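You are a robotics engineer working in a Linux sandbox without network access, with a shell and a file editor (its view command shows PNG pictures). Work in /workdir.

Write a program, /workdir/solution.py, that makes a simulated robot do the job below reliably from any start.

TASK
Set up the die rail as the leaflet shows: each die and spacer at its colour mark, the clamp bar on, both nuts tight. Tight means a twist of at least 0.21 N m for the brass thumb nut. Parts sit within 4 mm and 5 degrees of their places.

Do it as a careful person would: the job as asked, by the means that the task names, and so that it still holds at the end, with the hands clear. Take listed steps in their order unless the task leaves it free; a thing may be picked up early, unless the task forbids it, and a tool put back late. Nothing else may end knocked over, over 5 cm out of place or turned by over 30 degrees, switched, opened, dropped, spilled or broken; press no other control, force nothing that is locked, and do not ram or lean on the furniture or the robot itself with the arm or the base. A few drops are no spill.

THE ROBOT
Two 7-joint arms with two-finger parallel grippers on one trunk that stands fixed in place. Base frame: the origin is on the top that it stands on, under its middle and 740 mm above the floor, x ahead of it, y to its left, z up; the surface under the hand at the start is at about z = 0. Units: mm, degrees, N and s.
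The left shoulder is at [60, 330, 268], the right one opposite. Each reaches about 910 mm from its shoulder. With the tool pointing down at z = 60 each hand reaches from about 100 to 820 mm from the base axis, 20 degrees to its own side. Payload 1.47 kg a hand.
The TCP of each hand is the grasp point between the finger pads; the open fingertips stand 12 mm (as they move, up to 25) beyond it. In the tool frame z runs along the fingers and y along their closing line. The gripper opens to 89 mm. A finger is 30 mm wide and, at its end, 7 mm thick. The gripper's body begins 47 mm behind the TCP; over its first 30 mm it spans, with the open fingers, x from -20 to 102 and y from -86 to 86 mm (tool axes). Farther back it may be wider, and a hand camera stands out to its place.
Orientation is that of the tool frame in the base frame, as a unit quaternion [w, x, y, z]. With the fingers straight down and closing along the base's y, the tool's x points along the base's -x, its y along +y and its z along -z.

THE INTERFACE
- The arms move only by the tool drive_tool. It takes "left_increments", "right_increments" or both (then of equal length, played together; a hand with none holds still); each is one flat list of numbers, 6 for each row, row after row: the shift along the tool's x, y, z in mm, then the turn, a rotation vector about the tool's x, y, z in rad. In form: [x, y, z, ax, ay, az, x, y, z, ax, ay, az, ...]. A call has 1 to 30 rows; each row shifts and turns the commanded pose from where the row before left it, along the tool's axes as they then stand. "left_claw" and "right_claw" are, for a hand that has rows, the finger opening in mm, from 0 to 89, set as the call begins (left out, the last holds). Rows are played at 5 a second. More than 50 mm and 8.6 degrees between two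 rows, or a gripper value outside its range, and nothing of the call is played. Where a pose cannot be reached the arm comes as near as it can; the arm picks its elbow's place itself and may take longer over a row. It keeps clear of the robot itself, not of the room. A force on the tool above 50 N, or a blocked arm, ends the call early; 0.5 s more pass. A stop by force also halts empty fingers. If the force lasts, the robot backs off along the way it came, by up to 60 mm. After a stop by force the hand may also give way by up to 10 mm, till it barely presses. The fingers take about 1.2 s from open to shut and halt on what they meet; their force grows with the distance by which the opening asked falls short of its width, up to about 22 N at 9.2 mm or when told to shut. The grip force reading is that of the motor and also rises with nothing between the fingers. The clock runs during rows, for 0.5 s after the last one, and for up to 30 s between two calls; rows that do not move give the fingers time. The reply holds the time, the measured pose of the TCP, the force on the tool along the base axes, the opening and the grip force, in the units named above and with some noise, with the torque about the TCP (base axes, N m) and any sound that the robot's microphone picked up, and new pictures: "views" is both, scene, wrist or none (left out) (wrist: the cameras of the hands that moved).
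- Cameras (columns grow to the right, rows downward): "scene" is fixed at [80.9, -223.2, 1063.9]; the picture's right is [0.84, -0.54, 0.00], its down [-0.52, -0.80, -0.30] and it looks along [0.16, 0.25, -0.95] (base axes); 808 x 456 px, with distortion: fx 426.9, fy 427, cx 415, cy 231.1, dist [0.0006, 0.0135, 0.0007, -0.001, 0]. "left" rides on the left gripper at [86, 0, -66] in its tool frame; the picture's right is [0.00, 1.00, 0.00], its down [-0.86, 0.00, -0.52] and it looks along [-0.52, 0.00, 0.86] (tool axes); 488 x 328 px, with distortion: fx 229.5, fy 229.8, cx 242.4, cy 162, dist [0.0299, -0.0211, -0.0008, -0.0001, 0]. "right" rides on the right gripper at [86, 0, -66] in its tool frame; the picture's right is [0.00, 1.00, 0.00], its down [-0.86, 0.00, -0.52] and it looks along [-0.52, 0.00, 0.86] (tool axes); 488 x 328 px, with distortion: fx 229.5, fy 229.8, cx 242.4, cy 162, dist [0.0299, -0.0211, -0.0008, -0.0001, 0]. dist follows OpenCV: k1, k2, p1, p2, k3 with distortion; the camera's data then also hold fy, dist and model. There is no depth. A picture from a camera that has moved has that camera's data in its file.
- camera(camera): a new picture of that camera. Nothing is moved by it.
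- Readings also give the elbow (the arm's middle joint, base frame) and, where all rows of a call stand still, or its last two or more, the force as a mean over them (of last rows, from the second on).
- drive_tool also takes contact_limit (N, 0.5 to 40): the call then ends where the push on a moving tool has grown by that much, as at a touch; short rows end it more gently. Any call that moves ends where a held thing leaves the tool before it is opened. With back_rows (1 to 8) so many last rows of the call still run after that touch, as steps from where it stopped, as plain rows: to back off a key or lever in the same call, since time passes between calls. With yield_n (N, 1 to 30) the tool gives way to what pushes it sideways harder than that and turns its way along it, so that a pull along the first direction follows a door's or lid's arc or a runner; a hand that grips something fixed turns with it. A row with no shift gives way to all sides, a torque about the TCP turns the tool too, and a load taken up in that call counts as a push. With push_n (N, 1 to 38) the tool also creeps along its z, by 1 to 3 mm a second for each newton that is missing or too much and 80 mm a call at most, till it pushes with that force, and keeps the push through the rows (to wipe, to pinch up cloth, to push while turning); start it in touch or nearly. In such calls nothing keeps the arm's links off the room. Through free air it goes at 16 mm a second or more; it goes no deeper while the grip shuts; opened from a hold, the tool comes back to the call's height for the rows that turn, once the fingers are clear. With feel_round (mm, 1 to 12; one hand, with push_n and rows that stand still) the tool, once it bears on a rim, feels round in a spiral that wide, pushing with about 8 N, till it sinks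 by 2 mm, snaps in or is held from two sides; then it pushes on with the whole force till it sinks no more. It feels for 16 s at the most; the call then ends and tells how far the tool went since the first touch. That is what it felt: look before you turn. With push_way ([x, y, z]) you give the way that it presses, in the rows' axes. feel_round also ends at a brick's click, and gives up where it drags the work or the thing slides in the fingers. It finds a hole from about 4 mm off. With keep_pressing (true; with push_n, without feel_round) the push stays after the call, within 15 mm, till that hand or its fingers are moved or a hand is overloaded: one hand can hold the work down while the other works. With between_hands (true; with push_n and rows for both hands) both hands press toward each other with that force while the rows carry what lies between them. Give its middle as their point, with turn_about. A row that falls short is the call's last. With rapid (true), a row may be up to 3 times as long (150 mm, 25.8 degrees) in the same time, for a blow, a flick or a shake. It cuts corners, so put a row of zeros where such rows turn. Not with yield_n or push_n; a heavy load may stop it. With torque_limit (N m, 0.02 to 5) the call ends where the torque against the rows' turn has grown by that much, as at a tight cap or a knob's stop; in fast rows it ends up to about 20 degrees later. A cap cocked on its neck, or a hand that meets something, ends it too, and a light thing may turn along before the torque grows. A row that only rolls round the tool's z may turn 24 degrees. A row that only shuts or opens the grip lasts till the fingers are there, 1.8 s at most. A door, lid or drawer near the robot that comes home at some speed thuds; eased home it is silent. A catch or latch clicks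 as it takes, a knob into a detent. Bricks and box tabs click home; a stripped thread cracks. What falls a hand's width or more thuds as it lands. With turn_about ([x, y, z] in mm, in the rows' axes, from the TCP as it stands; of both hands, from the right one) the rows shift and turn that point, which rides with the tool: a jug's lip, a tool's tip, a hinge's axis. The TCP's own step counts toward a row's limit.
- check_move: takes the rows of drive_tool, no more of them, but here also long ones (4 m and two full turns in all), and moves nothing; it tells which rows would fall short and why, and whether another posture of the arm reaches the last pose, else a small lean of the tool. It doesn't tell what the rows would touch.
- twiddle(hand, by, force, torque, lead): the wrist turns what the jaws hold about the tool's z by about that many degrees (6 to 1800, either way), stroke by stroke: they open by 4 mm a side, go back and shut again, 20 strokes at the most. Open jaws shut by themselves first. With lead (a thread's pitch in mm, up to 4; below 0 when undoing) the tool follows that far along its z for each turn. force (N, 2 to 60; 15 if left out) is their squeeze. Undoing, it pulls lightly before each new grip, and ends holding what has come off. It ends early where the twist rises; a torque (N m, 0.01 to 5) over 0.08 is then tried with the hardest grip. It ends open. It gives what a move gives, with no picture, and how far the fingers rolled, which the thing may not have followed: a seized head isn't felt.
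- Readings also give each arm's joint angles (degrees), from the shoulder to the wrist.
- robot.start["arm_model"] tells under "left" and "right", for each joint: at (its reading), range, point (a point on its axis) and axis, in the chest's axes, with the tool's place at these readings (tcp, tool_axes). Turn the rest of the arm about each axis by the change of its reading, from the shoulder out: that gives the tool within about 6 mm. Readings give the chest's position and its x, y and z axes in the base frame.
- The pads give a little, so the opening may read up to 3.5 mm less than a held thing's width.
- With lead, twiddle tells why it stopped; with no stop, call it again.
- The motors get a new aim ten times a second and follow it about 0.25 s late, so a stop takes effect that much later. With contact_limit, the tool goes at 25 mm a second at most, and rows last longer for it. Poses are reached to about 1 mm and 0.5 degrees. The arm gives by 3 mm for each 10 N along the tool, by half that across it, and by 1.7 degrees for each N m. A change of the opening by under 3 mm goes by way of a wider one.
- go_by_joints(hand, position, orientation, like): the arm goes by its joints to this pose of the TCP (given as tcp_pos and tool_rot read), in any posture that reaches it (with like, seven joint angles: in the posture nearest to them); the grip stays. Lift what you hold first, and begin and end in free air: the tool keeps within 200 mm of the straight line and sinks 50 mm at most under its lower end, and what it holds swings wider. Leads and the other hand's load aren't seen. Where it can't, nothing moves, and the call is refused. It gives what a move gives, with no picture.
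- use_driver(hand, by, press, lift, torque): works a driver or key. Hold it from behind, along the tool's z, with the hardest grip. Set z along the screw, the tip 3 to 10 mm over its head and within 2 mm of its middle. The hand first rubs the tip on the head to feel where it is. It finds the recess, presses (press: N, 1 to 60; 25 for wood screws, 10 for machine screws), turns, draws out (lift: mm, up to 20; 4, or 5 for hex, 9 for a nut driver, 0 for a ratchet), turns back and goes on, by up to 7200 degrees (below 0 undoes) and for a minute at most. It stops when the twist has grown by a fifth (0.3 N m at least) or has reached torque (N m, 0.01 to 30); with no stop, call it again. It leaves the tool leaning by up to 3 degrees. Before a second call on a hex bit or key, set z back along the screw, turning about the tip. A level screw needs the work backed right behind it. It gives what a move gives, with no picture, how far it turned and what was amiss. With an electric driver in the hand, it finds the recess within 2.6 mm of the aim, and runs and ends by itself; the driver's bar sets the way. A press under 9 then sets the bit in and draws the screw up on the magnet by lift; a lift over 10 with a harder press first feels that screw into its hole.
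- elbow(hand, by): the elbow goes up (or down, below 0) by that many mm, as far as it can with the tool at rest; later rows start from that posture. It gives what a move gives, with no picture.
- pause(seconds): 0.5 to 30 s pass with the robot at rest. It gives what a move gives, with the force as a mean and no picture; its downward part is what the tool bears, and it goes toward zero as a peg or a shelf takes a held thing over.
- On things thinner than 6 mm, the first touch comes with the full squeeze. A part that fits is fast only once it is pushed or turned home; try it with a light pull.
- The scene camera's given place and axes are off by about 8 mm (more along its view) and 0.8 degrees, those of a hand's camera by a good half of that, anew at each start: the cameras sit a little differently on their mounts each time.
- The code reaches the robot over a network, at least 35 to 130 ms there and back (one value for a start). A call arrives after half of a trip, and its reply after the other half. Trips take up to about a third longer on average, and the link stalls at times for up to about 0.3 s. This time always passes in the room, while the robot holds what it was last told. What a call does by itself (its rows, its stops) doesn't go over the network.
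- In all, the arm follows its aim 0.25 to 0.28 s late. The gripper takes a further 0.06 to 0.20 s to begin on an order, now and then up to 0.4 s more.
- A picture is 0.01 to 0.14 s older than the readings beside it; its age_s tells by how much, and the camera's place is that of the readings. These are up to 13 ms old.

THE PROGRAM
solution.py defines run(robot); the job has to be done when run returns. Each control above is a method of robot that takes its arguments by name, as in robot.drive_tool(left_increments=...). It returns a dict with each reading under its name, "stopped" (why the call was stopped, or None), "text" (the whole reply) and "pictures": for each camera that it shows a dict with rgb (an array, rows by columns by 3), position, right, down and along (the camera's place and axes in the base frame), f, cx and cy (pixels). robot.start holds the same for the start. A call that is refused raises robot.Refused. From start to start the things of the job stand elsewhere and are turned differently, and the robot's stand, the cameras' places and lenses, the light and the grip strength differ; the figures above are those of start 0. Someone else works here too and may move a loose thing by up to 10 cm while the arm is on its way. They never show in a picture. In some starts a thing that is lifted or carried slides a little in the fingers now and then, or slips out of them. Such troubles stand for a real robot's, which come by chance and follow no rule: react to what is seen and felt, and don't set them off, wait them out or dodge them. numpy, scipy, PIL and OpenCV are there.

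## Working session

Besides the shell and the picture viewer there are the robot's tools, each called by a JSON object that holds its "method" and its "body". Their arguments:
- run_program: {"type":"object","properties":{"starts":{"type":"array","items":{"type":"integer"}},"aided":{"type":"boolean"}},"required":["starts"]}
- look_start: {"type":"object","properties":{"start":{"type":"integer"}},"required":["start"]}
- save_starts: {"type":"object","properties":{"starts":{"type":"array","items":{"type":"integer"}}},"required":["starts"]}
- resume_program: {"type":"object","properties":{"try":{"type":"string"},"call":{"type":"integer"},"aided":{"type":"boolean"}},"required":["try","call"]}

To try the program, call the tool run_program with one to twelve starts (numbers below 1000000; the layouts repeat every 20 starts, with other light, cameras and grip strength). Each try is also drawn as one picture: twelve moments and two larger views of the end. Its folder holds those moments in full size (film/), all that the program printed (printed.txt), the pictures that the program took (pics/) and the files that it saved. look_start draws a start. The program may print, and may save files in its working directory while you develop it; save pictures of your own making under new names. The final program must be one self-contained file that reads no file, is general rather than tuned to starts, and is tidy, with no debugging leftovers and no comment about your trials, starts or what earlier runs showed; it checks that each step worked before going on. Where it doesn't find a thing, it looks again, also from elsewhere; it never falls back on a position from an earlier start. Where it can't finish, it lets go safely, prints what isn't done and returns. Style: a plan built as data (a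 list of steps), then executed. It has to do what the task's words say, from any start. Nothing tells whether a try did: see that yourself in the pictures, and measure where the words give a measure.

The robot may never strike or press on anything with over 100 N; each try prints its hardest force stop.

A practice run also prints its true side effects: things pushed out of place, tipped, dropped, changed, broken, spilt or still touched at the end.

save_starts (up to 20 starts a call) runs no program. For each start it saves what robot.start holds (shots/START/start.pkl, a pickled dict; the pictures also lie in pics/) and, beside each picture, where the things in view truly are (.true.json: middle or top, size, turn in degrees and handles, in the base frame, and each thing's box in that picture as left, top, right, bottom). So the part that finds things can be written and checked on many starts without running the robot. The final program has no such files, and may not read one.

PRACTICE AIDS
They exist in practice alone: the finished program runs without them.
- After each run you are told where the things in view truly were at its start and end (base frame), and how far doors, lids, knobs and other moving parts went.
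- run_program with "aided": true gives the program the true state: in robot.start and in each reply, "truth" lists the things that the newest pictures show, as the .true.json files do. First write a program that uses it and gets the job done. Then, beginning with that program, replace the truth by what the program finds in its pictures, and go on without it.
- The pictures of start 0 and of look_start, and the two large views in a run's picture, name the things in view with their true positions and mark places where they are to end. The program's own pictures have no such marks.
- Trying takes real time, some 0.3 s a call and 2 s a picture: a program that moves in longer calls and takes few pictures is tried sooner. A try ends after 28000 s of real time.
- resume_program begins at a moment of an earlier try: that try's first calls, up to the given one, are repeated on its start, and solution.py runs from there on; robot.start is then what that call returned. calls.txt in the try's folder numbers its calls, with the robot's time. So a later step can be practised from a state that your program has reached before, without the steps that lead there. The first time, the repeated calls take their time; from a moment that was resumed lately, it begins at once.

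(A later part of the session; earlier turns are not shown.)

{"method": "run_program", "body": {"starts": [38,21,22,24,29,32,33,20], "aided": true}}

```text
start 38: the program ran to its end; ended at 1792 s after 995 calls; force stops 0; side effects: none; picture: runs/035_start38/film.png
truly, at the start (base frame, mm): green-marked die middle [213.0, 271.0, 26.0], turned 157.0 degrees; gap spacer middle [333.0, 335.0, 20.0], turned -46.0 degrees; purple-marked die middle [420.0, 425.0, 36.0], turned -80.0 degrees; white-marked die middle [474.0, 326.0, 26.0], turned 83.0 degrees; yellow-marked die middle [116.0, -206.0, 26.0], turned 173.0 degrees; blue-marked die middle [176.0, -101.0, 26.0], turned 48.0 degrees; gap spacer middle [392.0, -147.0, 20.0], turned 99.0 degrees; red-marked die middle [487.0, -143.0, 18.0], turned -173.0 degrees; clamp bar middle [410.0, 90.0, 36.0], turned -90.0 degrees; brass thumb nut middle [464.0, 34.0, 17.0], turned -140.0 degrees; brass thumb nut middle [471.0, -74.0, 11.0], turned -135.0 degrees; die block middle [400.0, -233.0, 10.0], turned -97.0 degrees; die block middle [383.0, 419.0, 10.0], turned -80.0 degrees; leaflet middle [623.0, 133.0, 133.0], turned -91.0 degrees; bar rest middle [439.0, 90.0, 8.0], turned -90.0 degrees
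truly, at the end (base frame, mm): green-marked die middle [325.0, 59.0, 40.0], turned 90.0 degrees; gap spacer middle [325.0, 142.0, 34.0], turned -90.0 degrees; purple-marked die middle [325.0, -41.0, 40.0], turned -90.0 degrees; white-marked die middle [325.0, 169.0, 40.0], turned -90.0 degrees; yellow-marked die middle [325.0, -4.0, 40.0], turned 90.0 degrees; blue-marked die middle [325.0, 212.0, 40.0], turned 90.0 degrees; gap spacer middle [325.0, 26.0, 34.0], turned 90.0 degrees; red-marked die middle [325.0, 102.0, 40.0], turned 90.0 degrees; clamp bar middle [457.0, 96.0, 18.0], turned -97.0 degrees; brass thumb nut middle [512.0, 45.0, 14.0], turned 89.0 degrees; brass thumb nut middle [479.0, -74.0, 11.0], turned -136.0 degrees; die block middle [383.0, 419.0, 10.0], turned -80.0 degrees; die block middle [400.0, -233.0, 10.0], turned -97.0 degrees
{1: 0.6, 2: 0.3, 'bar': 0.6, 'nut1': 0.9}
1 seat (0,) trouble: the blue die slipped out of the fingers
2 seat (1,) trouble: the white die slipped out of the fingers
2 seat (1,) trouble: the white die slipped out of the fingers
3 seat (2,) trouble: the spacer slipped out of the fingers
4 seat (3,) trouble: no longer in its place: red die
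6 seat (5,) trouble: the spacer is 4.4 mm off its mark
9 lay_bar () trouble: the clamp bar slipped out of the fingers
9 lay_bar () trouble: not found: clamp bar
9 lay_bar () trouble: not found: clamp bar
9 lay_bar () trouble: not found: clamp bar
9 lay_bar () trouble: not found: clamp bar
9 lay_bar () trouble: not found: clamp bar
9 lay_bar () trouble: not found: clamp bar
9 lay_bar () trouble: not found: clamp bar
GAVE UP

start 21: the program ran to its end; ended at 1885 s after 808 calls; force stops 0; side effects: none; picture: runs/035_start21/film.png
truly, at the start (base frame, mm): green-marked die middle [294.0, 284.0, 24.0], turned -168.0 degrees; gap spacer middle [341.0, 450.0, 20.0], turned -7.0 degrees; purple-marked die middle [405.0, 466.0, 26.0], turned -42.0 degrees; white-marked die middle [481.0, 226.0, 26.0], turned -44.0 degrees; yellow-marked die middle [220.0, -199.0, 26.0], turned 102.0 degrees; blue-marked die middle [347.0, -265.0, 36.0], turned -90.0 degrees; gap spacer middle [419.0, -365.0, 20.0], turned -7.0 degrees; red-marked die middle [579.0, -243.0, 26.0], turned 65.0 degrees; clamp bar middle [392.0, 80.0, 35.0], turned -82.0 degrees; brass thumb nut middle [473.0, 167.0, 11.0], turned 154.0 degrees; brass thumb nut middle [477.0, 23.0, 17.0], turned -33.0 degrees; die block middle [385.0, -265.0, 10.0], turned -90.0 degrees; bar rest middle [435.0, 55.0, 8.0], turned -90.0 degrees; die block middle [385.0, 346.0, 10.0], turned -90.0 degrees; leaflet middle [622.0, 42.0, 133.0], turned -91.0 degrees
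truly, at the end (base frame, mm): green-marked die middle [325.0, 9.0, 40.0], turned -90.0 degrees; gap spacer middle [325.0, -24.0, 34.0], turned 90.0 degrees; purple-marked die middle [325.0, -91.0, 40.0], turned -90.0 degrees; white-marked die middle [325.0, 119.0, 40.0], turned -90.0 degrees; yellow-marked die middle [325.0, -54.0, 40.0], turned 90.0 degrees; blue-marked die middle [325.0, 161.0, 40.0], turned -90.0 degrees; gap spacer middle [325.0, 91.0, 34.0], turned 90.0 degrees; red-marked die middle [325.0, 51.0, 40.0], turned 90.0 degrees; clamp bar middle [300.0, 39.0, 54.0], turned -90.0 degrees; brass thumb nut middle [299.0, 227.0, 50.0], turned 152.0 degrees; brass thumb nut middle [299.0, -147.0, 50.0], turned 75.0 degrees; die block middle [385.0, 346.0, 10.0], turned -90.0 degrees
{2: 0.9, 3: 0.8, 'bar': 0.6, 'nut1': 0.9}
3 seat (2,) trouble: the spacer slipped out of the fingers
4 seat (3,) trouble: the red die slipped out of the fingers
9 lay_bar () trouble: no longer in its place: clamp bar
9 lay_bar () trouble: the clamp bar slipped out of the fingers
9 lay_bar () trouble: the clamp bar slipped out of the fingers
9 lay_bar () trouble: no longer in its place: clamp bar
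11 screw_nut (1,) trouble: no longer in its place: thumb nut
11 screw_nut (1,) trouble: the thumb nut slipped out of the fingers
done 2166

start 22: the program ran to its end; ended at 906 s after 363 calls; force stops 0; side effects: none; picture: runs/035_start22/film.png
truly, at the start (base frame, mm): green-marked die middle [335.0, 514.0, 26.0], turned -12.0 degrees; gap spacer middle [407.0, 486.0, 20.0], turned -121.0 degrees; purple-marked die middle [372.0, 384.0, 36.0], turned -90.0 degrees; white-marked die middle [547.0, 452.0, 26.0], turned 88.0 degrees; blue-marked die middle [389.0, -330.0, 26.0], turned -58.0 degrees; gap spacer middle [415.0, -220.0, 30.0], turned -88.0 degrees; red-marked die middle [592.0, -222.0, 26.0], turned 149.0 degrees; clamp bar middle [419.0, 114.0, 36.0], turned -93.0 degrees; brass thumb nut middle [478.0, 147.0, 17.0], turned -93.0 degrees; brass thumb nut middle [489.0, 64.0, 17.0], turned 37.0 degrees; die block middle [334.0, 384.0, 10.0], turned -90.0 degrees; leaflet middle [623.0, 57.0, 133.0], turned -91.0 degrees; die block middle [378.0, -222.0, 10.0], turned -88.0 degrees; bar rest middle [448.0, 113.0, 8.0], turned -93.0 degrees
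truly, at the end (base frame, mm): green-marked die middle [325.0, 59.0, 40.0], turned -90.0 degrees; gap spacer middle [325.0, 142.0, 34.0], turned 90.0 degrees; purple-marked die middle [372.0, 384.0, 36.0], turned -90.0 degrees; white-marked die middle [325.0, 169.0, 40.0], turned 90.0 degrees; yellow-marked die middle [68.0, 17.0, 18.0], turned -151.0 degrees; blue-marked die middle [325.0, 212.0, 40.0], turned 90.0 degrees; gap spacer middle [325.0, 26.0, 34.0], turned -90.0 degrees; red-marked die middle [325.0, 102.0, 40.0], turned -90.0 degrees; clamp bar middle [419.0, 114.0, 36.0], turned -93.0 degrees; brass thumb nut middle [478.0, 147.0, 17.0], turned -93.0 degrees; brass thumb nut middle [489.0, 64.0, 17.0], turned 37.0 degrees; die block middle [334.0, 384.0, 10.0], turned -90.0 degrees
{6: 0.6, 5: 0.3, 'bar': 1.0, 'nut1': 0.0}
6 seat (5,) trouble: the spacer slipped out of the fingers
7 seat (6,) trouble: the yellow die slipped out of the fingers
7 seat (6,) trouble: no grip on the yellow die
7 seat (6,) trouble: no grip on the yellow die
7 seat (6,) trouble: no grip on the yellow die
7 seat (6,) trouble: no grip on the yellow die
7 seat (6,) trouble: no grip on the yellow die
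7 seat (6,) trouble: no grip on the yellow die
7 seat (6,) trouble: no grip on the yellow die
GAVE UP

start 24: the program ran to its end; ended at 1284 s after 793 calls; force stops 0; side effects: none; picture: runs/035_start24/film.png
truly, at the start (base frame, mm): green-marked die middle [153.0, 168.0, 26.0], turned 138.0 degrees; gap spacer middle [331.0, 302.0, 20.0], turned -115.0 degrees; purple-marked die middle [374.0, 126.0, 25.0], turned 4.0 degrees; white-marked die middle [545.0, 251.0, 13.0], turned -3.0 degrees; yellow-marked die middle [163.0, -260.0, 26.0], turned -35.0 degrees; blue-marked die middle [258.0, -345.0, 26.0], turned 0.0 degrees; gap spacer middle [469.0, -330.0, 19.0], turned -157.0 degrees; red-marked die middle [520.0, -347.0, 18.0], turned 172.0 degrees; clamp bar middle [410.0, -110.0, 36.0], turned -90.0 degrees; brass thumb nut middle [497.0, 13.0, 11.0], turned 89.0 degrees; brass thumb nut middle [487.0, -165.0, 17.0], turned 150.0 degrees; bar rest middle [439.0, -110.0, 8.0], turned -90.0 degrees; die block middle [386.0, 184.0, 10.0], turned -86.0 degrees; die block middle [380.0, -432.0, 10.0], turned -93.0 degrees; leaflet middle [633.0, -107.0, 133.0], turned -91.0 degrees
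truly, at the end (base frame, mm): green-marked die middle [325.0, -141.0, 40.0], turned 90.0 degrees; gap spacer middle [325.0, -174.0, 34.0], turned -90.0 degrees; purple-marked die middle [325.0, -241.0, 40.0], turned -90.0 degrees; white-marked die middle [325.0, -31.0, 40.0], turned -90.0 degrees; yellow-marked die middle [325.0, -204.0, 40.0], turned -90.0 degrees; blue-marked die middle [325.0, 12.0, 40.0], turned 90.0 degrees; gap spacer middle [325.0, -58.0, 34.0], turned -90.0 degrees; red-marked die middle [325.0, -98.0, 40.0], turned -90.0 degrees; clamp bar middle [244.0, -108.0, 21.0], turned -91.0 degrees; brass thumb nut middle [497.0, 13.0, 11.0], turned 89.0 degrees; brass thumb nut middle [487.0, -165.0, 17.0], turned 151.0 degrees; bar rest middle [439.0, -110.0, 8.0], turned -90.0 degrees; die block middle [386.0, 184.0, 10.0], turned -86.0 degrees; die block middle [380.0, -432.0, 10.0], turned -93.0 degrees; leaflet middle [633.0, -107.0, 133.0], turned -91.0 degrees
{3: 0.3, 6: 0.6, 'bar': 0.9, 'nut1': 0.8}
4 seat (3,) trouble: the red die slipped out of the fingers
7 seat (6,) trouble: the yellow die slipped out of the fingers
9 lay_bar () trouble: the clamp bar slipped out of the fingers
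9 lay_bar () trouble: no longer in its place: clamp bar
9 lay_bar () trouble: the left hand met something
9 lay_bar () trouble: no longer in its place: clamp bar
9 lay_bar () trouble: no longer in its place: clamp bar
9 lay_bar () trouble: the right hand met something
9 lay_bar () trouble: the left hand met something
9 lay_bar () trouble: no longer in its place: clamp bar
GAVE UP

start 29: the program ran to its end; ended at 1499 s after 775 calls; force stops 0; side effects: none; picture: runs/035_start29/film.png
truly, at the start (base frame, mm): green-marked die middle [95.0, 99.0, 26.0], turned 45.0 degrees; gap spacer middle [386.0, 156.0, 30.0], turned -84.0 degrees; purple-marked die middle [350.0, 89.0, 26.0], turned -176.0 degrees; white-marked die middle [433.0, 0.0, 26.0], turned 124.0 degrees; yellow-marked die middle [149.0, -573.0, 26.0], turned 119.0 degrees; blue-marked die middle [174.0, -462.0, 36.0], turned -86.0 degrees; gap spacer middle [353.0, -563.0, 20.0], turned 11.0 degrees; red-marked die middle [536.0, -433.0, 26.0], turned -121.0 degrees; clamp bar middle [349.0, -169.0, 36.0], turned -91.0 degrees; brass thumb nut middle [408.0, -135.0, 17.0], turned -91.0 degrees; brass thumb nut middle [401.0, -258.0, 11.0], turned -112.0 degrees; leaflet middle [582.0, -127.0, 133.0], turned -89.0 degrees; die block middle [423.0, 160.0, 10.0], turned -84.0 degrees; bar rest middle [378.0, -170.0, 8.0], turned -91.0 degrees
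truly, at the end (base frame, mm): purple-marked die middle [350.0, 89.0, 26.0], turned -176.0 degrees; yellow-marked die middle [149.0, -573.0, 26.0], turned 119.0 degrees; blue-marked die middle [275.0, -39.0, 40.0], turned -90.0 degrees; gap spacer middle [353.0, -563.0, 20.0], turned 11.0 degrees; red-marked die middle [275.0, -149.0, 40.0], turned -90.0 degrees; clamp bar middle [349.0, -169.0, 36.0], turned -91.0 degrees; brass thumb nut middle [408.0, -135.0, 17.0], turned -91.0 degrees; brass thumb nut middle [401.0, -258.0, 11.0], turned -112.0 degrees; die block middle [423.0, 160.0, 10.0], turned -84.0 degrees; leaflet middle [585.0, -126.0, 133.0], turned -90.0 degrees; die block middle [212.0, -459.0, 10.0], turned -86.0 degrees; bar rest middle [378.0, -170.0, 8.0], turned -91.0 degrees
{7: 0.0, 4: 0.8, 'bar': 0.3, 'nut1': 0.8}
5 seat (4,) trouble: the green die slipped out of the fingers
5 seat (4,) trouble: no longer in its place: green die
5 seat (4,) trouble: no longer in its place: green die
5 seat (4,) trouble: no grip on the green die
5 seat (4,) trouble: not found: green die
5 seat (4,) trouble: no longer in its place: green die
5 seat (4,) trouble: not found: green die
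5 seat (4,) trouble: no longer in its place: green die
GAVE UP

start 32: the program ran to its end; ended at 1740 s after 813 calls; force stops 0; side effects: none; picture: runs/035_start32/film.png
truly, at the start (base frame, mm): green-marked die middle [149.0, 217.0, 26.0], turned 3.0 degrees; gap spacer middle [189.0, 465.0, 20.0], turned 127.0 degrees; purple-marked die middle [350.0, 330.0, 24.0], turned 5.0 degrees; white-marked die middle [484.0, 318.0, 26.0], turned -2.0 degrees; yellow-marked die middle [438.0, -320.0, 26.0], turned -1.0 degrees; blue-marked die middle [347.0, -215.0, 36.0], turned -90.0 degrees; gap spacer middle [400.0, -136.0, 20.0], turned 151.0 degrees; red-marked die middle [617.0, -193.0, 26.0], turned 68.0 degrees; clamp bar middle [427.0, 113.0, 36.0], turned -88.0 degrees; brass thumb nut middle [375.0, 265.0, 11.0], turned 8.0 degrees; brass thumb nut middle [499.0, 80.0, 17.0], turned 65.0 degrees; bar rest middle [456.0, 114.0, 8.0], turned -88.0 degrees; leaflet middle [629.0, 90.0, 133.0], turned -90.0 degrees; die block middle [385.0, -215.0, 10.0], turned -90.0 degrees; die block middle [385.0, 395.0, 10.0], turned -90.0 degrees
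truly, at the end (base frame, mm): green-marked die middle [325.0, 59.0, 40.0], turned 90.0 degrees; gap spacer middle [325.0, 26.0, 34.0], turned -90.0 degrees; purple-marked die middle [325.0, -41.0, 40.0], turned 90.0 degrees; white-marked die middle [325.0, 169.0, 40.0], turned 90.0 degrees; yellow-marked die middle [325.0, -4.0, 40.0], turned -90.0 degrees; blue-marked die middle [325.0, 211.0, 40.0], turned -90.0 degrees; gap spacer middle [325.0, 141.0, 34.0], turned 90.0 degrees; red-marked die middle [325.0, 101.0, 40.0], turned 90.0 degrees; clamp bar middle [414.0, 121.0, 16.0], turned -93.0 degrees; brass thumb nut middle [382.0, 265.0, 14.0], turned 96.0 degrees; brass thumb nut middle [501.0, 79.0, 17.0], turned 64.0 degrees; die block middle [385.0, 395.0, 10.0], turned -90.0 degrees; die block middle [384.0, -215.0, 10.0], turned -90.0 degrees
{7: 0.0, 6: 0.8, 'bar': 0.6, 'nut1': 0.6}
5 seat (4,) trouble: the green die slipped out of the fingers
7 seat (6,) trouble: the yellow die slipped out of the fingers
7 seat (6,) trouble: the yellow die slipped out of the fingers
8 seat (7,) trouble: the purple die slipped out of the fingers
9 lay_bar () trouble: no longer in its place: clamp bar
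9 lay_bar () trouble: no longer in its place: clamp bar
9 lay_bar () trouble: the clamp bar slipped out of the fingers
9 lay_bar () trouble: not found: clamp bar
9 lay_bar () trouble: not found: clamp bar
9 lay_bar () trouble: not found: clamp bar
9 lay_bar () trouble: not found: clamp bar
9 lay_bar () trouble: not found: clamp bar
GAVE UP

start 33: the program ran to its end; ended at 1678 s after 703 calls; force stops 0; side effects: none; picture: runs/035_start33/film.png
truly, at the start (base frame, mm): green-marked die middle [152.0, 153.0, 26.0], turned -88.0 degrees; gap spacer middle [330.0, 302.0, 30.0], turned -89.0 degrees; purple-marked die middle [339.0, 419.0, 26.0], turned -146.0 degrees; white-marked die middle [588.0, 269.0, 26.0], turned -173.0 degrees; yellow-marked die middle [166.0, -268.0, 26.0], turned -42.0 degrees; blue-marked die middle [449.0, -255.0, 26.0], turned -5.0 degrees; gap spacer middle [342.0, -463.0, 20.0], turned -126.0 degrees; red-marked die middle [504.0, -409.0, 18.0], turned 173.0 degrees; clamp bar middle [407.0, 27.0, 36.0], turned -95.0 degrees; brass thumb nut middle [498.0, 45.0, 12.0], turned -149.0 degrees; brass thumb nut middle [462.0, -13.0, 17.0], turned -95.0 degrees; bar rest middle [436.0, 24.0, 8.0], turned -95.0 degrees; leaflet middle [636.0, -16.0, 133.0], turned -91.0 degrees; die block middle [368.0, 303.0, 10.0], turned -89.0 degrees; die block middle [385.0, -315.0, 10.0], turned -90.0 degrees
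truly, at the end (base frame, mm): green-marked die middle [325.0, -41.0, 40.0], turned -90.0 degrees; gap spacer middle [325.0, 41.0, 34.0], turned -90.0 degrees; purple-marked die middle [325.0, -140.0, 40.0], turned 90.0 degrees; white-marked die middle [325.0, 69.0, 40.0], turned -90.0 degrees; yellow-marked die middle [325.0, -104.0, 40.0], turned -90.0 degrees; blue-marked die middle [325.0, 111.0, 40.0], turned 90.0 degrees; gap spacer middle [325.0, -74.0, 34.0], turned -90.0 degrees; red-marked die middle [325.0, 1.0, 40.0], turned -90.0 degrees; clamp bar middle [299.0, -9.0, 54.0], turned -90.0 degrees; brass thumb nut middle [299.0, -197.0, 50.0], turned -88.0 degrees; brass thumb nut middle [299.0, 177.0, 50.0], turned -74.0 degrees; die block middle [385.0, -315.0, 10.0], turned -90.0 degrees
{7: 0.6, 3: 0.8, 'bar': 0.9, 'nut1': 1.0}
4 seat (3,) trouble: the red die slipped out of the fingers
8 seat (7,) trouble: the purple die slipped out of the fingers
9 lay_bar () trouble: the clamp bar slipped out of the fingers
11 screw_nut (1,) trouble: the thumb nut slipped out of the fingers
done 2001

start 20: the program ran to its end; ended at 1576 s after 723 calls; force stops 0; side effects: none; picture: runs/035_start20/film.png
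truly, at the start (base frame, mm): green-marked die middle [136.0, 125.0, 26.0], turned 169.0 degrees; gap spacer middle [302.0, 349.0, 30.0], turned -94.0 degrees; purple-marked die middle [377.0, 343.0, 36.0], turned -94.0 degrees; white-marked die middle [446.0, 220.0, 26.0], turned -54.0 degrees; yellow-marked die middle [308.0, -404.0, 26.0], turned 15.0 degrees; blue-marked die middle [285.0, -309.0, 36.0], turned -86.0 degrees; gap spacer middle [459.0, -400.0, 20.0], turned -177.0 degrees; red-marked die middle [562.0, -326.0, 26.0], turned -180.0 degrees; clamp bar middle [429.0, -23.0, 36.0], turned -92.0 degrees; brass thumb nut middle [496.0, 48.0, 11.0], turned 37.0 degrees; brass thumb nut middle [495.0, -133.0, 11.0], turned -1.0 degrees; die block middle [322.0, -307.0, 10.0], turned -86.0 degrees; bar rest middle [458.0, -24.0, 8.0], turned -92.0 degrees; leaflet middle [629.0, -10.0, 133.0], turned -90.0 degrees; die block middle [339.0, 346.0, 10.0], turned -94.0 degrees
truly, at the end (base frame, mm): green-marked die middle [325.0, -41.0, 40.0], turned 90.0 degrees; gap spacer middle [325.0, -74.0, 34.0], turned -90.0 degrees; purple-marked die middle [325.0, -141.0, 40.0], turned 90.0 degrees; white-marked die middle [325.0, 69.0, 40.0], turned -90.0 degrees; yellow-marked die middle [325.0, -104.0, 40.0], turned 90.0 degrees; blue-marked die middle [325.0, 111.0, 40.0], turned -90.0 degrees; gap spacer middle [325.0, 41.0, 34.0], turned -90.0 degrees; red-marked die middle [325.0, 1.0, 40.0], turned -90.0 degrees; clamp bar middle [299.0, -11.0, 54.0], turned -90.0 degrees; brass thumb nut middle [299.0, 177.0, 50.0], turned 26.0 degrees; brass thumb nut middle [299.0, -197.0, 50.0], turned 0.0 degrees; die block middle [339.0, 346.0, 10.0],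 turned -94.0 degrees; die block middle [322.0, -307.0, 10.0], turned -86.0 degrees
{7: 0.3, 2: 0.6, 'bar': 1.0, 'nut1': 0.0}
3 seat (2,) trouble: the spacer slipped out of the fingers
4 seat (3,) trouble: no longer in its place: red die
8 seat (7,) trouble: the purple die slipped out of the fingers
9 lay_bar () trouble: the clamp bar slipped out of the fingers
9 lay_bar () trouble: not found: clamp bar
11 screw_nut (1,) trouble: the thumb nut slipped out of the fingers
done 1942
```

```bash
cd /workdir; for s in 38 24 32 21 20 33; do echo == $s; sed -n '/STEP lay_bar/,/STEP screw/p' runs/035_start$s/log.txt | grep -E "^[A-Za-z]|REFUSED" | cut -c1-220 | head -24; done; cat ds.py | head -40
```

```text
== 38
STEP lay_bar () 9
TAKE clamp bar at [409.7  89.8  35.4] yaw -90.0 lean 0.0 | err [-0.3 -0.2 -0.6] dyaw -0.0 tilt 0 right c3.9 w17 open[33 24] lean 0>0 g[-0.  -5.  10.5] goal [299.59  89.74  32.  ]
SLID rot [ 0.   -0.    0.17] shift [ 0. -0. -0.] clamp bar at [409.3  91.3 112.9] yaw -90.3 lean 0.3 | err [-0.7  0.3 -0.1] dyaw -0.3 tilt 0
INJECT drop clamp bar 0.6 [338.5  93.7 128.2]
TROUBLE the clamp bar slipped out of the fingers ['lay_bar', 'fetch', 'carry', 'carry', 'hover', 'travel']
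TROUBLE not found: clamp bar ['recover', 'search']
TROUBLE not found: clamp bar ['recover', 'search']
TROUBLE not found: clamp bar ['recover', 'search']
TROUBLE not found: clamp bar ['recover', 'search']
TROUBLE not found: clamp bar ['recover', 'search']
TROUBLE not found: clamp bar ['recover', 'search']
TROUBLE not found: clamp bar ['recover', 'search']
GAVE UP
== 24
STEP lay_bar () 9
TAKE clamp bar at [ 409.6 -110.4   35.6] yaw -90.0 lean 0.0 | err [-0.4 -0.4 -0.4] dyaw 0.0 tilt 0 right c3.7 w17 open[33 24] lean 0>0 g[-0.  -5.  10.5] goal [ 299.58 -110.46   32.  ]
SLID rot [ 0.  -0.   0.1] shift [-0. -0. -0.] clamp bar at [ 407.6 -108.9  112.1] yaw -89.9 lean 0.2 | err [-0.4  0.1  0.1] dyaw 0.1 tilt 0
INJECT drop clamp bar 0.9 [ 305.6 -108.7  127.8]
TROUBLE the clamp bar slipped out of the fingers ['lay_bar', 'fetch', 'carry', 'carry', 'hover', 'travel']
TAKE clamp bar at [255.7 -89.7  41. ] yaw 88.8 lean 0.0 | err [11.7 17.3 20. ] dyaw -0.2 tilt 139 left c4.2 w17 open[33 24] lean 0>0 g[ 0.   5.  10.5] goal [ 299.58 -110.46   32.  ]
weak clamp bar at [255.7 -89.7  41. ] yaw 88.8 lean 0.0 | err [11.7 17.3 20. ] dyaw -0.2 tilt 139 area 0.55 vote 0.06
DRIFTED clamp bar at [255.7 -89.7  41. ] yaw 88.8 lean 0.0 | err [11.7 17.3 20. ] dyaw -0.2 tilt 139
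TROUBLE no longer in its place: clamp bar ['lay_bar', 'fetch', 'take', 'take', 'check_round']
TAKE clamp bar at [ 253.6 -109.2   49.1] yaw -91.3 lean 0.0 | err [ 9.6 -2.2 28.1] dyaw -0.3 tilt 139 left c5.3 w17 open[33 24] lean 0>0 g[-0.  -5.  10.5] goal [ 299.58 -110.46   32.  ]
TROUBLE the left hand met something ['lay_bar', 'fetch', 'take', 'take', 'move']
TAKE clamp bar at [ 253.8 -110.2   49.1] yaw -91.3 lean 0.0 | err [ 9.8 -2.2 28.1] dyaw -0.3 tilt 139 right c5.9 w17 open[33 24] lean 0>0 g[-0.  -5.  10.5] goal [ 299.58 -110.46   32.  ]
GONE clamp bar at [ 253.8 -110.2   49.1] yaw -91.3 lean 0.0 | err [ 9.8 -2.2 28.1] dyaw -0.3 tilt 139 area 0.52 vote -0.07
TROUBLE no longer in its place: clamp bar ['lay_bar', 'fetch', 'take', 'take', 'check_round']
TAKE clamp bar at [ 253.7 -109.1   49.1] yaw -91.2 lean 0.0 | err [ 9.7 -1.1 28.1] dyaw -0.2 tilt 139 left c7.9 w17 open[33 24] lean 0>0 g[-0.  -5.  10.5] goal [ 299.58 -110.46   32.  ]
GONE clamp bar at [ 253.7 -109.1   49.1] yaw -91.2 lean 0.0 | err [ 9.7 -1.1 28.1] dyaw -0.2 tilt 139 area 0.55 vote -0.10
TROUBLE no longer in its place: clamp bar ['lay_bar', 'fetch', 'take', 'take', 'check_round']
TAKE clamp bar at [ 253.6 -109.3   49.1] yaw -91.2 lean 0.0 | err [ 9.6 -1.3 28.1] dyaw -0.2 tilt 139 right c9.1 w17 open[33 24] lean 0>0 g[ 0.   5.  10.5] goal [ 299.58 -110.46   32.  ]
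TROUBLE the right hand met something ['lay_bar', 'fetch', 'take', 'take', 'move']
TAKE clamp bar at [ 253.8 -108.8   49.1] yaw -91.4 lean 0.0 | err [ 9.8 -0.8 28.1] dyaw -0.4 tilt 139 left c10.6 w17 open[33 24] lean 0>0 g[-0.  -5.  10.5] goal [ 299.58 -110.46   32.  ]
TROUBLE the left hand met something ['lay_bar', 'fetch', 'take', 'take', 'move']
TAKE clamp bar at [ 253.9 -109.    49.1] yaw -91.3 lean 0.0 | err [ 9.9 -1.  28.1] dyaw -0.3 tilt 139 right c11.2 w17 open[33 24] lean 0>0 g[-0.  -5.  10.5] goal [ 299.58 -110.46   32.  ]
weak clamp bar at [ 253.9 -109.    49.1] yaw -91.3 lean 0.0 | err [ 9.9 -1.  28.1] dyaw -0.3 tilt 139 area 0.53 vote -0.03
DRIFTED clamp bar at [ 253.9 -109.    49.1] yaw -91.3 lean 0.0 | err [ 9.9 -1.  28.1] dyaw -0.3 tilt 139
== 32
STEP lay_bar () 9
TAKE clamp bar at [427.  112.6  35.5] yaw -87.9 lean 0.0 | err [-25.   -3.4   4.5] dyaw -15.9 tilt 3 left c3.7 w17 open[33 24] lean 0>0 g[-0.  -5.  10.5] goal [299.78  89.94  32.  ]
GONE clamp bar at [427.  112.6  35.5] yaw -87.9 lean 0.0 | err [-25.   -3.4   4.5] dyaw -15.9 tilt 3 area 0.56 vote -0.42
TROUBLE no longer in its place: clamp bar ['lay_bar', 'fetch', 'take', 'take', 'check_round']
TAKE clamp bar at [450.6 115.9  27.5] yaw 109.2 lean 0.0 | err [-1.4 -0.1 -3.5] dyaw 1.2 tilt 3 left c4.2 w17 open[33 24] lean 0>0 g[ 0.   5.  10.5] goal [299.78  89.94  32.  ]
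DRIFTED clamp bar at [450.6 115.9  27.5] yaw 109.2 lean 0.0 | err [-1.4 -0.1 -3.5] dyaw 1.2 tilt 3
TROUBLE no longer in its place: clamp bar ['lay_bar', 'fetch', 'take', 'take', 'check_round']
TAKE clamp bar at [451.1 115.7  30.4] yaw 108.5 lean 0.0 | err [-0.9 -0.3 -0.6] dyaw 0.5 tilt 3 right c4.4 w17 open[33 24] lean 0>0 g[ 0.   5.  10.5] goal [299.78  89.94  32.  ]
SLID rot [ 0.   -0.    0.97] shift [0. 0. 0.] clamp bar at [450.9 117.2 112.5] yaw 108.5 lean 0.0 | err [-0.1  0.2 -0.5] dyaw 0.5 tilt 1
INJECT drop clamp bar 0.6 [353.6 107.2 129.4]
TROUBLE the clamp bar slipped out of the fingers ['lay_bar', 'fetch', 'carry', 'carry', 'hover', 'travel']
TROUBLE not found: clamp bar ['recover', 'search']
TROUBLE not found: clamp bar ['recover', 'search']
TROUBLE not found: clamp bar ['recover', 'search']
TROUBLE not found: clamp bar ['recover', 'search']
TROUBLE not found: clamp bar ['recover', 'search']
GAVE UP
== 21
STEP lay_bar () 9
TAKE clamp bar at [391.4  80.1  35.3] yaw -82.2 lean 0.0 | err [-3.6  0.1  0.3] dyaw -1.2 tilt 0 left c4.2 w17 open[33 24] lean 0>0 g[-0.  -5.  10.5] goal [299.74  39.93  32.  ]
DRIFTED clamp bar at [391.4  80.1  35.3] yaw -82.2 lean 0.0 | err [-3.6  0.1  0.3] dyaw -1.2 tilt 0
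TROUBLE no longer in its place: clamp bar ['lay_bar', 'fetch', 'take', 'take', 'check_round']
TAKE clamp bar at [394.3  80.2  35.6] yaw 99.0 lean 0.0 | err [-0.7  0.2  0.6] dyaw 0.0 tilt 0 right c4.8 w17 open[33 24] lean 0>0 g[ 0.   5.  10.5] goal [299.74  39.93  32.  ]
SLID rot [-0.   -0.   -0.14] shift [ 0. -0.  0.] clamp bar at [394.7  79.8 113.9] yaw 99.1 lean 0.0 | err [-0.3 -0.2 -0.1] dyaw 0.1 tilt 0
INJECT drop clamp bar 0.6 [332.1  57.9 129.9]
TROUBLE the clamp bar slipped out of the fingers ['lay_bar', 'fetch', 'carry', 'carry', 'hover', 'travel']
TROUBLE the clamp bar slipped out of the fingers ['recover', 'free_hands', 'put_on_table', 'carry', 'carry', 'hover', 'travel', 'travel', 'swing', 'call']
TAKE clamp bar at [432.3  80.8  31.7] yaw 109.3 lean 0.0 | err [ 0.3 -0.2 -0.3] dyaw -0.7 tilt 3 left c5.0 w17 open[33 24] lean 0>0 g[ 0.   5.  10.5] goal [299.74  39.93  32.  ]
DRIFTED clamp bar at [432.3  80.8  31.7] yaw 109.3 lean 0.0 | err [ 0.3 -0.2 -0.3] dyaw -0.7 tilt 3
TROUBLE no longer in its place: clamp bar ['lay_bar', 'fetch', 'take', 'take', 'check_round']
TAKE clamp bar at [431.3  80.2  31.4] yaw -69.6 lean 0.0 | err [-0.7 -0.8 -0.6] dyaw 0.4 tilt 3 right c6.1 w17 open[33 24] lean 0>0 g[-0.  -5.  10.5] goal [299.74  39.93  32.  ]
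SLID rot [ 0.   -0.    1.19] shift [ 0.  0. -0.] clamp bar at [431.7  80.1 112.2] yaw -70.3 lean 0.0 | err [-0.3  0.1  0.2] dyaw 0.7 tilt 1
SLID rot [-0.   -0.   -0.47] shift [ 0. -0.  0.] clamp bar at [299.9  40.1 113.4] yaw -89.3 lean 0.2 | err [-0.1  0.1 -0.6] dyaw 0.7 tilt 1
MEASURE was 32.0 now 31.0 clamp bar at [299.7  39.9  52.5] yaw -90.0 lean 0.0 | err [-0.3  0.9 -1.5] dyaw 0.0 tilt 0
STEP screw_nut (-1,) 10
== 20
STEP lay_bar () 9
TAKE clamp bar at [428.7 -23.4  35.3] yaw -91.6 lean 0.0 | err [-0.3  0.6 -0.7] dyaw 0.4 tilt 0 right c3.8 w17 open[33 24] lean 0>0 g[-0.  -5.  10.5] goal [299.74 -10.07  32.  ]
SLID rot [-0.    0.    0.09] shift [0. 0. 0.] clamp bar at [428.9 -24.3 113.2] yaw -91.7 lean 0.3 | err [-0.1 -0.3  0.2] dyaw 0.3 tilt 0
INJECT drop clamp bar 1.0 [294.1 -10.  127.5]
TROUBLE the clamp bar slipped out of the fingers ['lay_bar', 'fetch', 'carry', 'carry', 'hover', 'travel']
TROUBLE not found: clamp bar ['recover', 'search']
TAKE clamp bar at [299.3  -9.6  53. ] yaw 89.8 lean 0.0 | err [ 0.3  0.4 -1. ] dyaw -0.2 tilt 0 left c5.4 w17 open[24 24] lean 0>0 g[ 0.   5.  10.5] goal [299.74 -10.07  32.  ]
weak clamp bar at [299.3  -9.6  53. ] yaw 89.8 lean 0.0 | err [ 0.3  0.4 -1. ] dyaw -0.2 tilt 0 area 0.53 vote 0.21
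SLID rot [0.   0.   0.24] shift [0. 0. 0.] clamp bar at [299.5  -8.9 112.9] yaw 89.5 lean 0.2 | err [0.5 0.1 0.9] dyaw -0.5 tilt 0
SLID rot [ 0.   -0.    0.02] shift [0. 0. 0.] clamp bar at [299.5  -9.9 113.5] yaw 90.0 lean 0.2 | err [0.5 0.1 0.5] dyaw -0.0 tilt 0
weak clamp bar at [299.7 -10.1  53.5] yaw 89.9 lean 0.0 | err [ 0.7  0.9 -0.5] dyaw -0.1 tilt 0 area 0.49 vote 0.22
MEASURE was 32.0 now 30.2 clamp bar at [299.7 -10.1  51.8] yaw 89.9 lean 0.0 | err [ 0.7  0.9 -2.2] dyaw -0.1 tilt 0
STEP screw_nut (-1,) 10
== 33
STEP lay_bar () 9
TAKE clamp bar at [406.6  26.7  35.5] yaw -94.6 lean 0.0 | err [ 1.6 -0.3 -0.5] dyaw -0.6 tilt 0 left c3.7 w17 open[33 24] lean 0>0 g[-0.  -5.  10.5] goal [299.76 -10.06  32.  ]
weak thumb nut at [461.9 -12.5  17.6] yaw -21.7 lean 0.0 | err [-0.1  0.5  0.6] dyaw 73.3 tilt 0 area 0.78 vote 0.23
SLID rot [-0.    0.   -0.32] shift [ 0. -0.  0.] clamp bar at [404.6  27.7 113.1] yaw -93.8 lean 0.2 | err [-0.4 -0.3  0.1] dyaw 0.2 tilt 0
INJECT drop clamp bar 0.9 [305.7  -7.2 126.8]
TROUBLE the clamp bar slipped out of the fingers ['lay_bar', 'fetch', 'carry', 'carry', 'hover', 'travel']
TAKE clamp bar at [172.   -4.8  21.6] yaw -95.3 lean 0.0 | err [ 0.   0.2 -0.4] dyaw -0.3 tilt 0 right c4.2 w17 open[33 24] lean 0>0 g[-0.  -5.  10.5] goal [299.76 -10.06  32.  ]
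SLID rot [0.  0.  0.4] shift [-0. -0. -0.] clamp bar at [172.8  -5.6 110.9] yaw -95.6 lean 0.2 | err [-0.2  0.4 -0.1] dyaw -0.6 tilt 0
SLID rot [0.   0.   0.51] shift [0. 0. 0.] clamp bar at [300.1 -10.7 113.6] yaw -90.8 lean 0.2 | err [0.1 0.3 0.6] dyaw 0.2 tilt 0
weak clamp bar at [299.8 -10.1  53.5] yaw -90.0 lean 0.0 | err [ 0.8 -1.1 -0.5] dyaw -0.0 tilt 0 area 0.46 vote 0.16
MEASURE was 32.0 now 30.2 clamp bar at [299.8 -10.1  51.8] yaw -90.0 lean 0.0 | err [ 0.8 -1.1 -2.2] dyaw -0.0 tilt 0
STEP screw_nut (-1,) 10
"""Development only: load a recorded set of views."""
import pickle,types,glob,numpy as np,cv2
import core
from core import *
np.set_printoptions(precision=2,suppress=True,linewidth=160)
def load(path):
    d=pickle.load(open(path,'rb'))
    arms={s:type('A',(),dict(side=s,mount=MOUNT))() for s in('left','right')}
    views=[]
    import rec
    reads=[r for n,kw,r in rec.load(path.replace('set.pkl','rec.pkl')) if n=='drive_tool']
    for v,r in zip(d['views'],reads):
        v['tool']=frame(v['given'][:3,:3]@MOUNT[:3,:3].T,r[v['arm']+'_tcp_pos']); v['hands'][0]=(v['hands'][0][0],v['tool'])
        o=View.__new__(View); o.__dict__.update(v); o.arm=arms[v['arm']]
        o.robot=[Thing('hand',gripper(w),p) for w,p in v['hands']]+[Thing('link',LINK,shift(b[:3])) for b in v['balls']]; views.append(o)
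    return views,d['truth'],arms
def path(S): return sorted(glob.glob(f'/workdir/runs/*_start{S}/set.pkl'))[-1]
def sheet(out,ims,cols,scale=1.0):
    ims=[cv2.resize(np.ascontiguousarray(i[::-1,::-1,::-1]),None,fx=scale,fy=scale,interpolation=cv2.INTER_AREA if scale<1 else cv2.INTER_CUBIC) for i in ims]
    while len(ims)%cols: ims.append(np.zeros_like(ims[0]))
    cv2.imwrite(out,np.vstack([np.hstack(ims[i:i+cols]) for i in range(0,len(ims),cols)]))
def overlay(view,things,k=3,crop=None,at=None):
    im=cv2.resize(view.rgb,None,fx=k,fy=k,interpolation=cv2.INTER_CUBIC); im=(255*(im/255.)**.8).astype(np.uint8)
    for t in things:
        if t.pose is None: continue
        vis=t.shape.seen_edges(apply(inv(t.pose),view.eye)); p,z=view.project(apply(t.pose,t.shape.outline[0][vis]))
        for u in p[(z>10)&(abs(p).max(1)<2000)]: cv2.circle(im,tuple(((u+.5)*k-.5).round().astype(int).tolist()),1 if k>1 else 0,(255,60,255),-1)
    if crop:
        c=np.clip(view.project(at)[0],crop/2,np.array(view.size)-crop/2); a=((c-crop/2)*k).astype(int); im=im[a[1]:a[1]+crop*k,a[0]:a[0]+crop*k]
    return im

SETS=[3,4,7,9,12,13,14,16,18,19]
TR=Thing('trunk',TRUNK,np.eye(4))
def calibrated(S,fresh=False):
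    import os
    views,truth,arms=load(path(S)); f=f'/workdir/tmp/cal{S}.pkl'
    if fresh or not os.path.exists(f):
        rail=Thing('rail',RAIL,find_rail([v for v in views if v.tag=='survey']))
        calibrate([v for v in views if v.tag in('survey','rail')],list(arms.values()),rail,[TR])
        pickle.dump((rail.pose,{k:a.mount for k,a in arms.items()}),open(f,'wb'))
```

```bash
cd /workdir && sed -n '/STEP seat (4/,$p' runs/035_start29/log.txt | grep -E "^[A-Za-z]|REFUSED" | cut -c1-220 | head -50;  sed -n '/STEP seat (6/,$p' runs/035_start22/log.txt | grep -E "^[A-Za-z]|REFUSED" | cut -c1-220 | head -10; sed -n '/STEP seat (5/,/STEP seat (6/p' runs/035_start38/log.txt | cut -c1-220 | sed -n '10,32p'; ls runs/035_start29/film runs/035_start29/*.pkl | tr '\n' ' '
```

```text
STEP seat (4,) 5
TAKE green die at [94.8 99.  26.8] yaw 45.0 lean 0.0 | err [-0.2 -0.   0.8] dyaw 0.0 tilt 0 right c4.2 w24 open[40 40] lean 0>0 g[-0.  0. 24.] goal [ 274.73 -195.21   14.  ]
held green die at [ 95.1  99.2 117.5] yaw 44.9 lean 0.2 | err [0.1 0.2 1.5] dyaw -0.1 tilt 0
INJECT drop green die 0.8 [ 271.2 -137.2  150.1]
TROUBLE the green die slipped out of the fingers ['seat', 'fetch', 'carry', 'carry', 'hover', 'travel']
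IDENT [ 281. -107.   87.] green die -> []
IDENT [490. -77.  31.] green die -> []
IDENT [ 315. -148.   30.] green die -> []
IDENT [546.  81.  31.] green die -> []
IDENT [495.  44.  41.] green die -> []
IDENT [621.  80.  30.] green die -> ['green die at [604.1  79.7  33.4] yaw 170.2 lean 34.9 | err [318.1 183.7 -50.6] dyaw -45.8 tilt 90']
TAKE green die at [604.1  79.7  33.4] yaw 170.2 lean 34.9 | err [318.1 183.7 -50.6] dyaw -45.8 tilt 90 left c5.9 w35 open[42 51] lean 47>15 g[ 0.   6.8 10.2] goal [500. 350.   0.]
weak green die at [604.1  79.7  33.4] yaw 170.2 lean 34.9 | err [318.1 183.7 -50.6] dyaw -45.8 tilt 90 area 0.63 vote 0.05
DRIFTED green die at [604.1  79.7  33.4] yaw 170.2 lean 34.9 | err [318.1 183.7 -50.6] dyaw -45.8 tilt 90
TROUBLE no longer in its place: green die ['seat', 'fetch', 'take', 'take', 'check_round']
IDENT [578.  80.  37.] green die -> ['green die at [561.3  93.9  53.5] yaw 160.6 lean 52.3 | err [275.3 197.9 -30.5] dyaw -55.4 tilt 90']
TAKE green die at [561.3  93.9  53.5] yaw 160.6 lean 52.3 | err [275.3 197.9 -30.5] dyaw -55.4 tilt 90 left c9.8 w24 open[31 40] lean 52>0 g[10.  0. 39.] goal [ 274.73 -195.21   14.  ]
GONE green die at [561.3  93.9  53.5] yaw 160.6 lean 52.3 | err [275.3 197.9 -30.5] dyaw -55.4 tilt 90 area 0.33 vote -0.14
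TROUBLE no longer in its place: green die ['seat', 'fetch', 'take', 'take', 'check_round']
IDENT [591.  76.  34.] green die -> []
IDENT [544.  78.  38.] green die -> []
IDENT [582.  82.  34.] green die -> []
IDENT [546.  82.  37.] green die -> []
IDENT [582.  82.  38.] green die -> ['green die at [567.1  76.3  27.2] yaw -159.6 lean 59.4 | err [281.1 180.3 -56.8] dyaw -15.6 tilt 90']
TROUBLE no grip on the green die ['seat', 'fetch']
IDENT [546.  89.  37.] green die -> []
IDENT [592.  85.  44.] green die -> []
IDENT [565.  90.  45.] green die -> []
IDENT [621.  78.  32.] green die -> []
IDENT [592.  81.  32.] green die -> []
IDENT [548.  82.  37.] green die -> []
IDENT [554.  80.  38.] green die -> []
IDENT [567.  82.  39.] green die -> []
IDENT [588.  90.  39.] green die -> []
TROUBLE not found: green die ['recover', 'search']
IDENT [585.  80.  34.] green die -> []
IDENT [574.  80.  32.] green die -> ['green die at [557.   93.6  50.6] yaw 165.2 lean 47.7 | err [271.  197.6 -33.4] dyaw -50.8 tilt 90']
TAKE green die at [557.   93.6  50.6] yaw 165.2 lean 47.7 | err [271.  197.6 -33.4] dyaw -50.8 tilt 90 left c8.8 w24 open[31 40] lean 47>0 g[-0.  0. 39.] goal [ 274.73 -195.21   14.  ]
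weak green die at [557.   93.6  50.6] yaw 165.2 lean 47.7 | err [271.  197.6 -33.4] dyaw -50.8 tilt 90 area 0.32 vote -0.04
DRIFTED green die at [557.   93.6  50.6] yaw 165.2 lean 47.7 | err [271.  197.6 -33.4] dyaw -50.8 tilt 90
TROUBLE no longer in its place: green die ['seat', 'fetch', 'take', 'take', 'check_round']
IDENT [591.  77.  31.] green die -> []
IDENT [583.  78.  35.] green die -> []
IDENT [535.  81.  35.] green die -> []
IDENT [589.  81.  32.] green die -> []
IDENT [546.  81.  36.] green die -> []
IDENT [ 290. -105.   89.] green die -> []
IDENT [568.  83.  36.] green die -> []
IDENT [585.  85.  36.] green die -> []
IDENT [543.  82.  29.] green die -> []
STEP seat (6,) 7
TAKE yellow die at [ 161.1 -196.2   25.4] yaw -167.9 lean 0.0 | err [ 0.1 -0.2 -0.6] dyaw 0.1 tilt 0 left c6.8 w24 open[40 40] lean 15>15 g[ 5.3  0.  25.4] goal [324.53  -7.73  14.  ]
held yellow die at [ 160.9 -195.8  117.2] yaw -167.9 lean 0.2 | err [-0.1  0.2 -0.8] dyaw 0.1 tilt 0
INJECT drop yellow die 0.6 [276.5 -91.4 145.3]
TROUBLE the yellow die slipped out of the fingers ['seat', 'fetch', 'carry', 'carry', 'hover', 'travel']
IDENT [84.  4. 30.] yellow die -> ['yellow die at [68.  17.1 17.5] yaw -150.6 lean 102.9 | err [ 0.   0.1 -0.5] dyaw 0.4 tilt 103']
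TROUBLE no grip on the yellow die ['seat', 'fetch']
IDENT [55. 23. 20.] yellow die -> ['yellow die at [67.9 16.7 17.8] yaw -150.6 lean 103.1 | err [-0.1 -0.3 -0.2] dyaw 0.4 tilt 103']
TROUBLE no grip on the yellow die ['seat', 'fetch']
IDENT [54. 24. 20.] yellow die -> ['yellow die at [68.  16.8 17.8] yaw -150.8 lean 103.0 | err [ 0.  -0.2 -0.2] dyaw 0.2 tilt 103']
  462 t867 [0.0+2.0] drive r right=[-0.0, -0.0, -15.0, -0.0, 0.0, 0.0] contact_limit=18 -> [392.1, -146.3, 64.0] F[-0.4, -0.2, -0.4] w24.0 g28.1   
  463 t869 [0.0+2.0] drive r right=[-0.0, -0.0, -75.7, -0.0, 0.0, 0.0] -> [392.9, -148.4, 140.0] F[-0.3, 0.2, -1.0] w24.0 g27.4   
  464 t870 [0.0+1.6] drive r right=[0.0, 0.0, 0.0, 0.0, 0.0, 0.0] views=wrist -> [392.9, -148.4, 139.9] F[-0.2, -0.1, 0.4] w24.0 g27.7   
held spacer at [ 392.8 -148.1  111.8] yaw 98.9 lean 0.2 | err [-0.2 -0.1  0.8] dyaw -0.1 tilt 0
  465 t872 [0.2+1.6] go_by r position=[324.7, 22.7, 140.1] -> [323.5, 23.3, 140.2] F[0.1, -0.3, 0.0] w24.0 g28.1 17.0  
  466 t873 [0.0+1.6] drive r right=[0.0, 0.0, 0.0, 0.0, 0.0, 0.0] views=wrist -> [324.9, 23.0, 139.8] F[-0.1, -0.3, -1.0] w24.0 g28.4   
held spacer at [324.9  23.4 111.7] yaw 89.9 lean 0.1 | err [-0.1  0.4  0.7] dyaw -0.1 tilt 0
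  467 t874 [0.2+1.5] drive r right=[-0.0, -0.0, 20.0, -0.0, -0.0, -0.0] -> [324.9, 22.3, 119.9] F[0.3, -0.3, -0.1] w24.0 g27.8   
  468 t877 [0.0+2.6] drive r right=[-0.0, -0.0, 45.0, -0.0, 0.0, 0.0] contact_limit=5 -> [324.2, 22.7, 75.0] F[0.3, 0.3, -0.4] w24.0 g27.8   
  469 t882 [0.0+3.8] drive r right=[-0.0, -0.0, 22.0, -0.0, 0.0, 0.0] contact_limit=12 -> [325.4, 23.8, 62.6] F[-0.7, 0.5, 1.2] w24.0 g28.2  stopped in row 20 (right hand): the force on the tool changed by as much as was
DOWN 0.5 in rail [65.59  0.58 14.54]
  470 t883 [0.0+1.1] drive r right=[1.1, 0.7, -1.5, 0.2, -0.0, 0.1] -> [325.2, 23.9, 63.4] F[0.1, 0.8, 0.4] w24.0 g27.9   
  471 t885 [0.0+1.6] drive r right=[2.6, -0.0, 0.0, -0.0, 0.0, -0.0] contact_limit=10 -> [325.4, 26.1, 64.3] F[0.1, -0.3, 0.3] w24.0 g27.9   
  472 t886 [0.0+2.2] drive r right=[0.0, 0.0, 8.0, -0.0, 0.0, -0.0] contact_limit=3 -> [325.5, 26.1, 62.4] F[0.0, -1.0, -0.5] w24.0 g27.7  stopped in row 3 (right hand): the force on the tool changed by as much as was as
  473 t888 [0.0+1.5] drive r right=[0.0, 0.0, 0.0, 0.0, 0.0, 0.0] right_claw=35.0 -> [325.5, 26.3, 62.5] F[-0.7, 0.3, -1.1] w34.6 g0.2   
  474 t891 [0.0+1.9] drive r right=[-0.2, 0.1, -45.0, 0.1, -0.2, -0.1] contact_limit=8 -> [325.4, 26.6, 106.9] F[-0.2, -0.6, -0.7] w34.6 g0.0   
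  475 t892 [0.0+0.8] drive r right=[-0.1, -0.1, -15.0, -0.0, 0.0, -0.0] right_claw=89.0 -> [325.4, 26.5, 122.4] F[-0.7, -0.7, -0.1] w88.8 g0.1   
  476 t893 [0.0+1.4] drive r right=[0.0, 0.0, 0.0, 0.0, 0.0, 0.0] views=wrist -> [325.4, 26.5, 122.3] F[0.3, -0.4, 0.1] w88.8 g0.1   
weak spacer at [324.7  26.2  34. ] yaw 90.0 lean 0.0 | err [-0.3 -0.8  0. ] dyaw -0.0 tilt 0 area 0.34 vote 0.32
MEASURE was 63.5 now 61.0 spacer at [324.7  28.7  34. ] yaw 90.0 lean 0.0 | err [-0.3  1.7  0. ] dyaw -0.0 tilt 0
TROUBLE the spacer is 4.4 mm off its mark ['seat']
  477 t896 [0.8+1.4] go_by r position=[481.0, -178.6, 255.6] -> [481.3, -178.3, 256.0] F[-1.1, 0.0, 0.1] w88.8 g0.0 1.0  
  478 t898 [0.0+1.6] go_by r position=[350.0, -630.0, 320.0] -> [351.6, -628.6, 319.7] F[-0.2, 0.4, 0.2] w88.8 g0.1 1.0  
runs/035_start29/ck1_110.pkl runs/035_start29/ck2_179.pkl runs/035_start29/ck3_226.pkl runs/035_start29/ck4_271.pkl runs/035_start29/ck5_294.pkl runs/035_start29/fail5_332.pkl runs/035_start29/fail5_404.pkl runs/035_start29/fail5_442.pkl runs/035_start29/fail5_502.pkl runs/035_start29/fail5_601.pkl runs/035_start29/fail5_630.pkl runs/035_start29/fail5_729.pkl runs/035_start29/fail5_775.pkl runs/035_start29/hand_167_x.pkl runs/035_start29/hand_169_x.pkl runs/035_start29/hand_214_x.pkl runs/035_start29/hand_216_x.pkl runs/035_start29/hand_259_x.pkl runs/035_start29/hand_261_x.pkl runs/035_start29/hand_281_x.pkl runs/035_start29/hand_284_x.pkl runs/035_start29/hand_328_x.pkl runs/035_start29/meas_179.pkl runs/035_start29/meas_226.pkl runs/035_start29/meas_271.pkl runs/035_start29/meas_294.pkl runs/035_start29/rec.pkl  runs/035_start29/film: 00_0s.png 01_41s.png 02_103s.png 03_167s.png 04_251s.png 05_350s.png 06_484s.png 07_667s.png 08_931s.png 09_1094s.png 10_1283s.png 11_1499s.png 
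```

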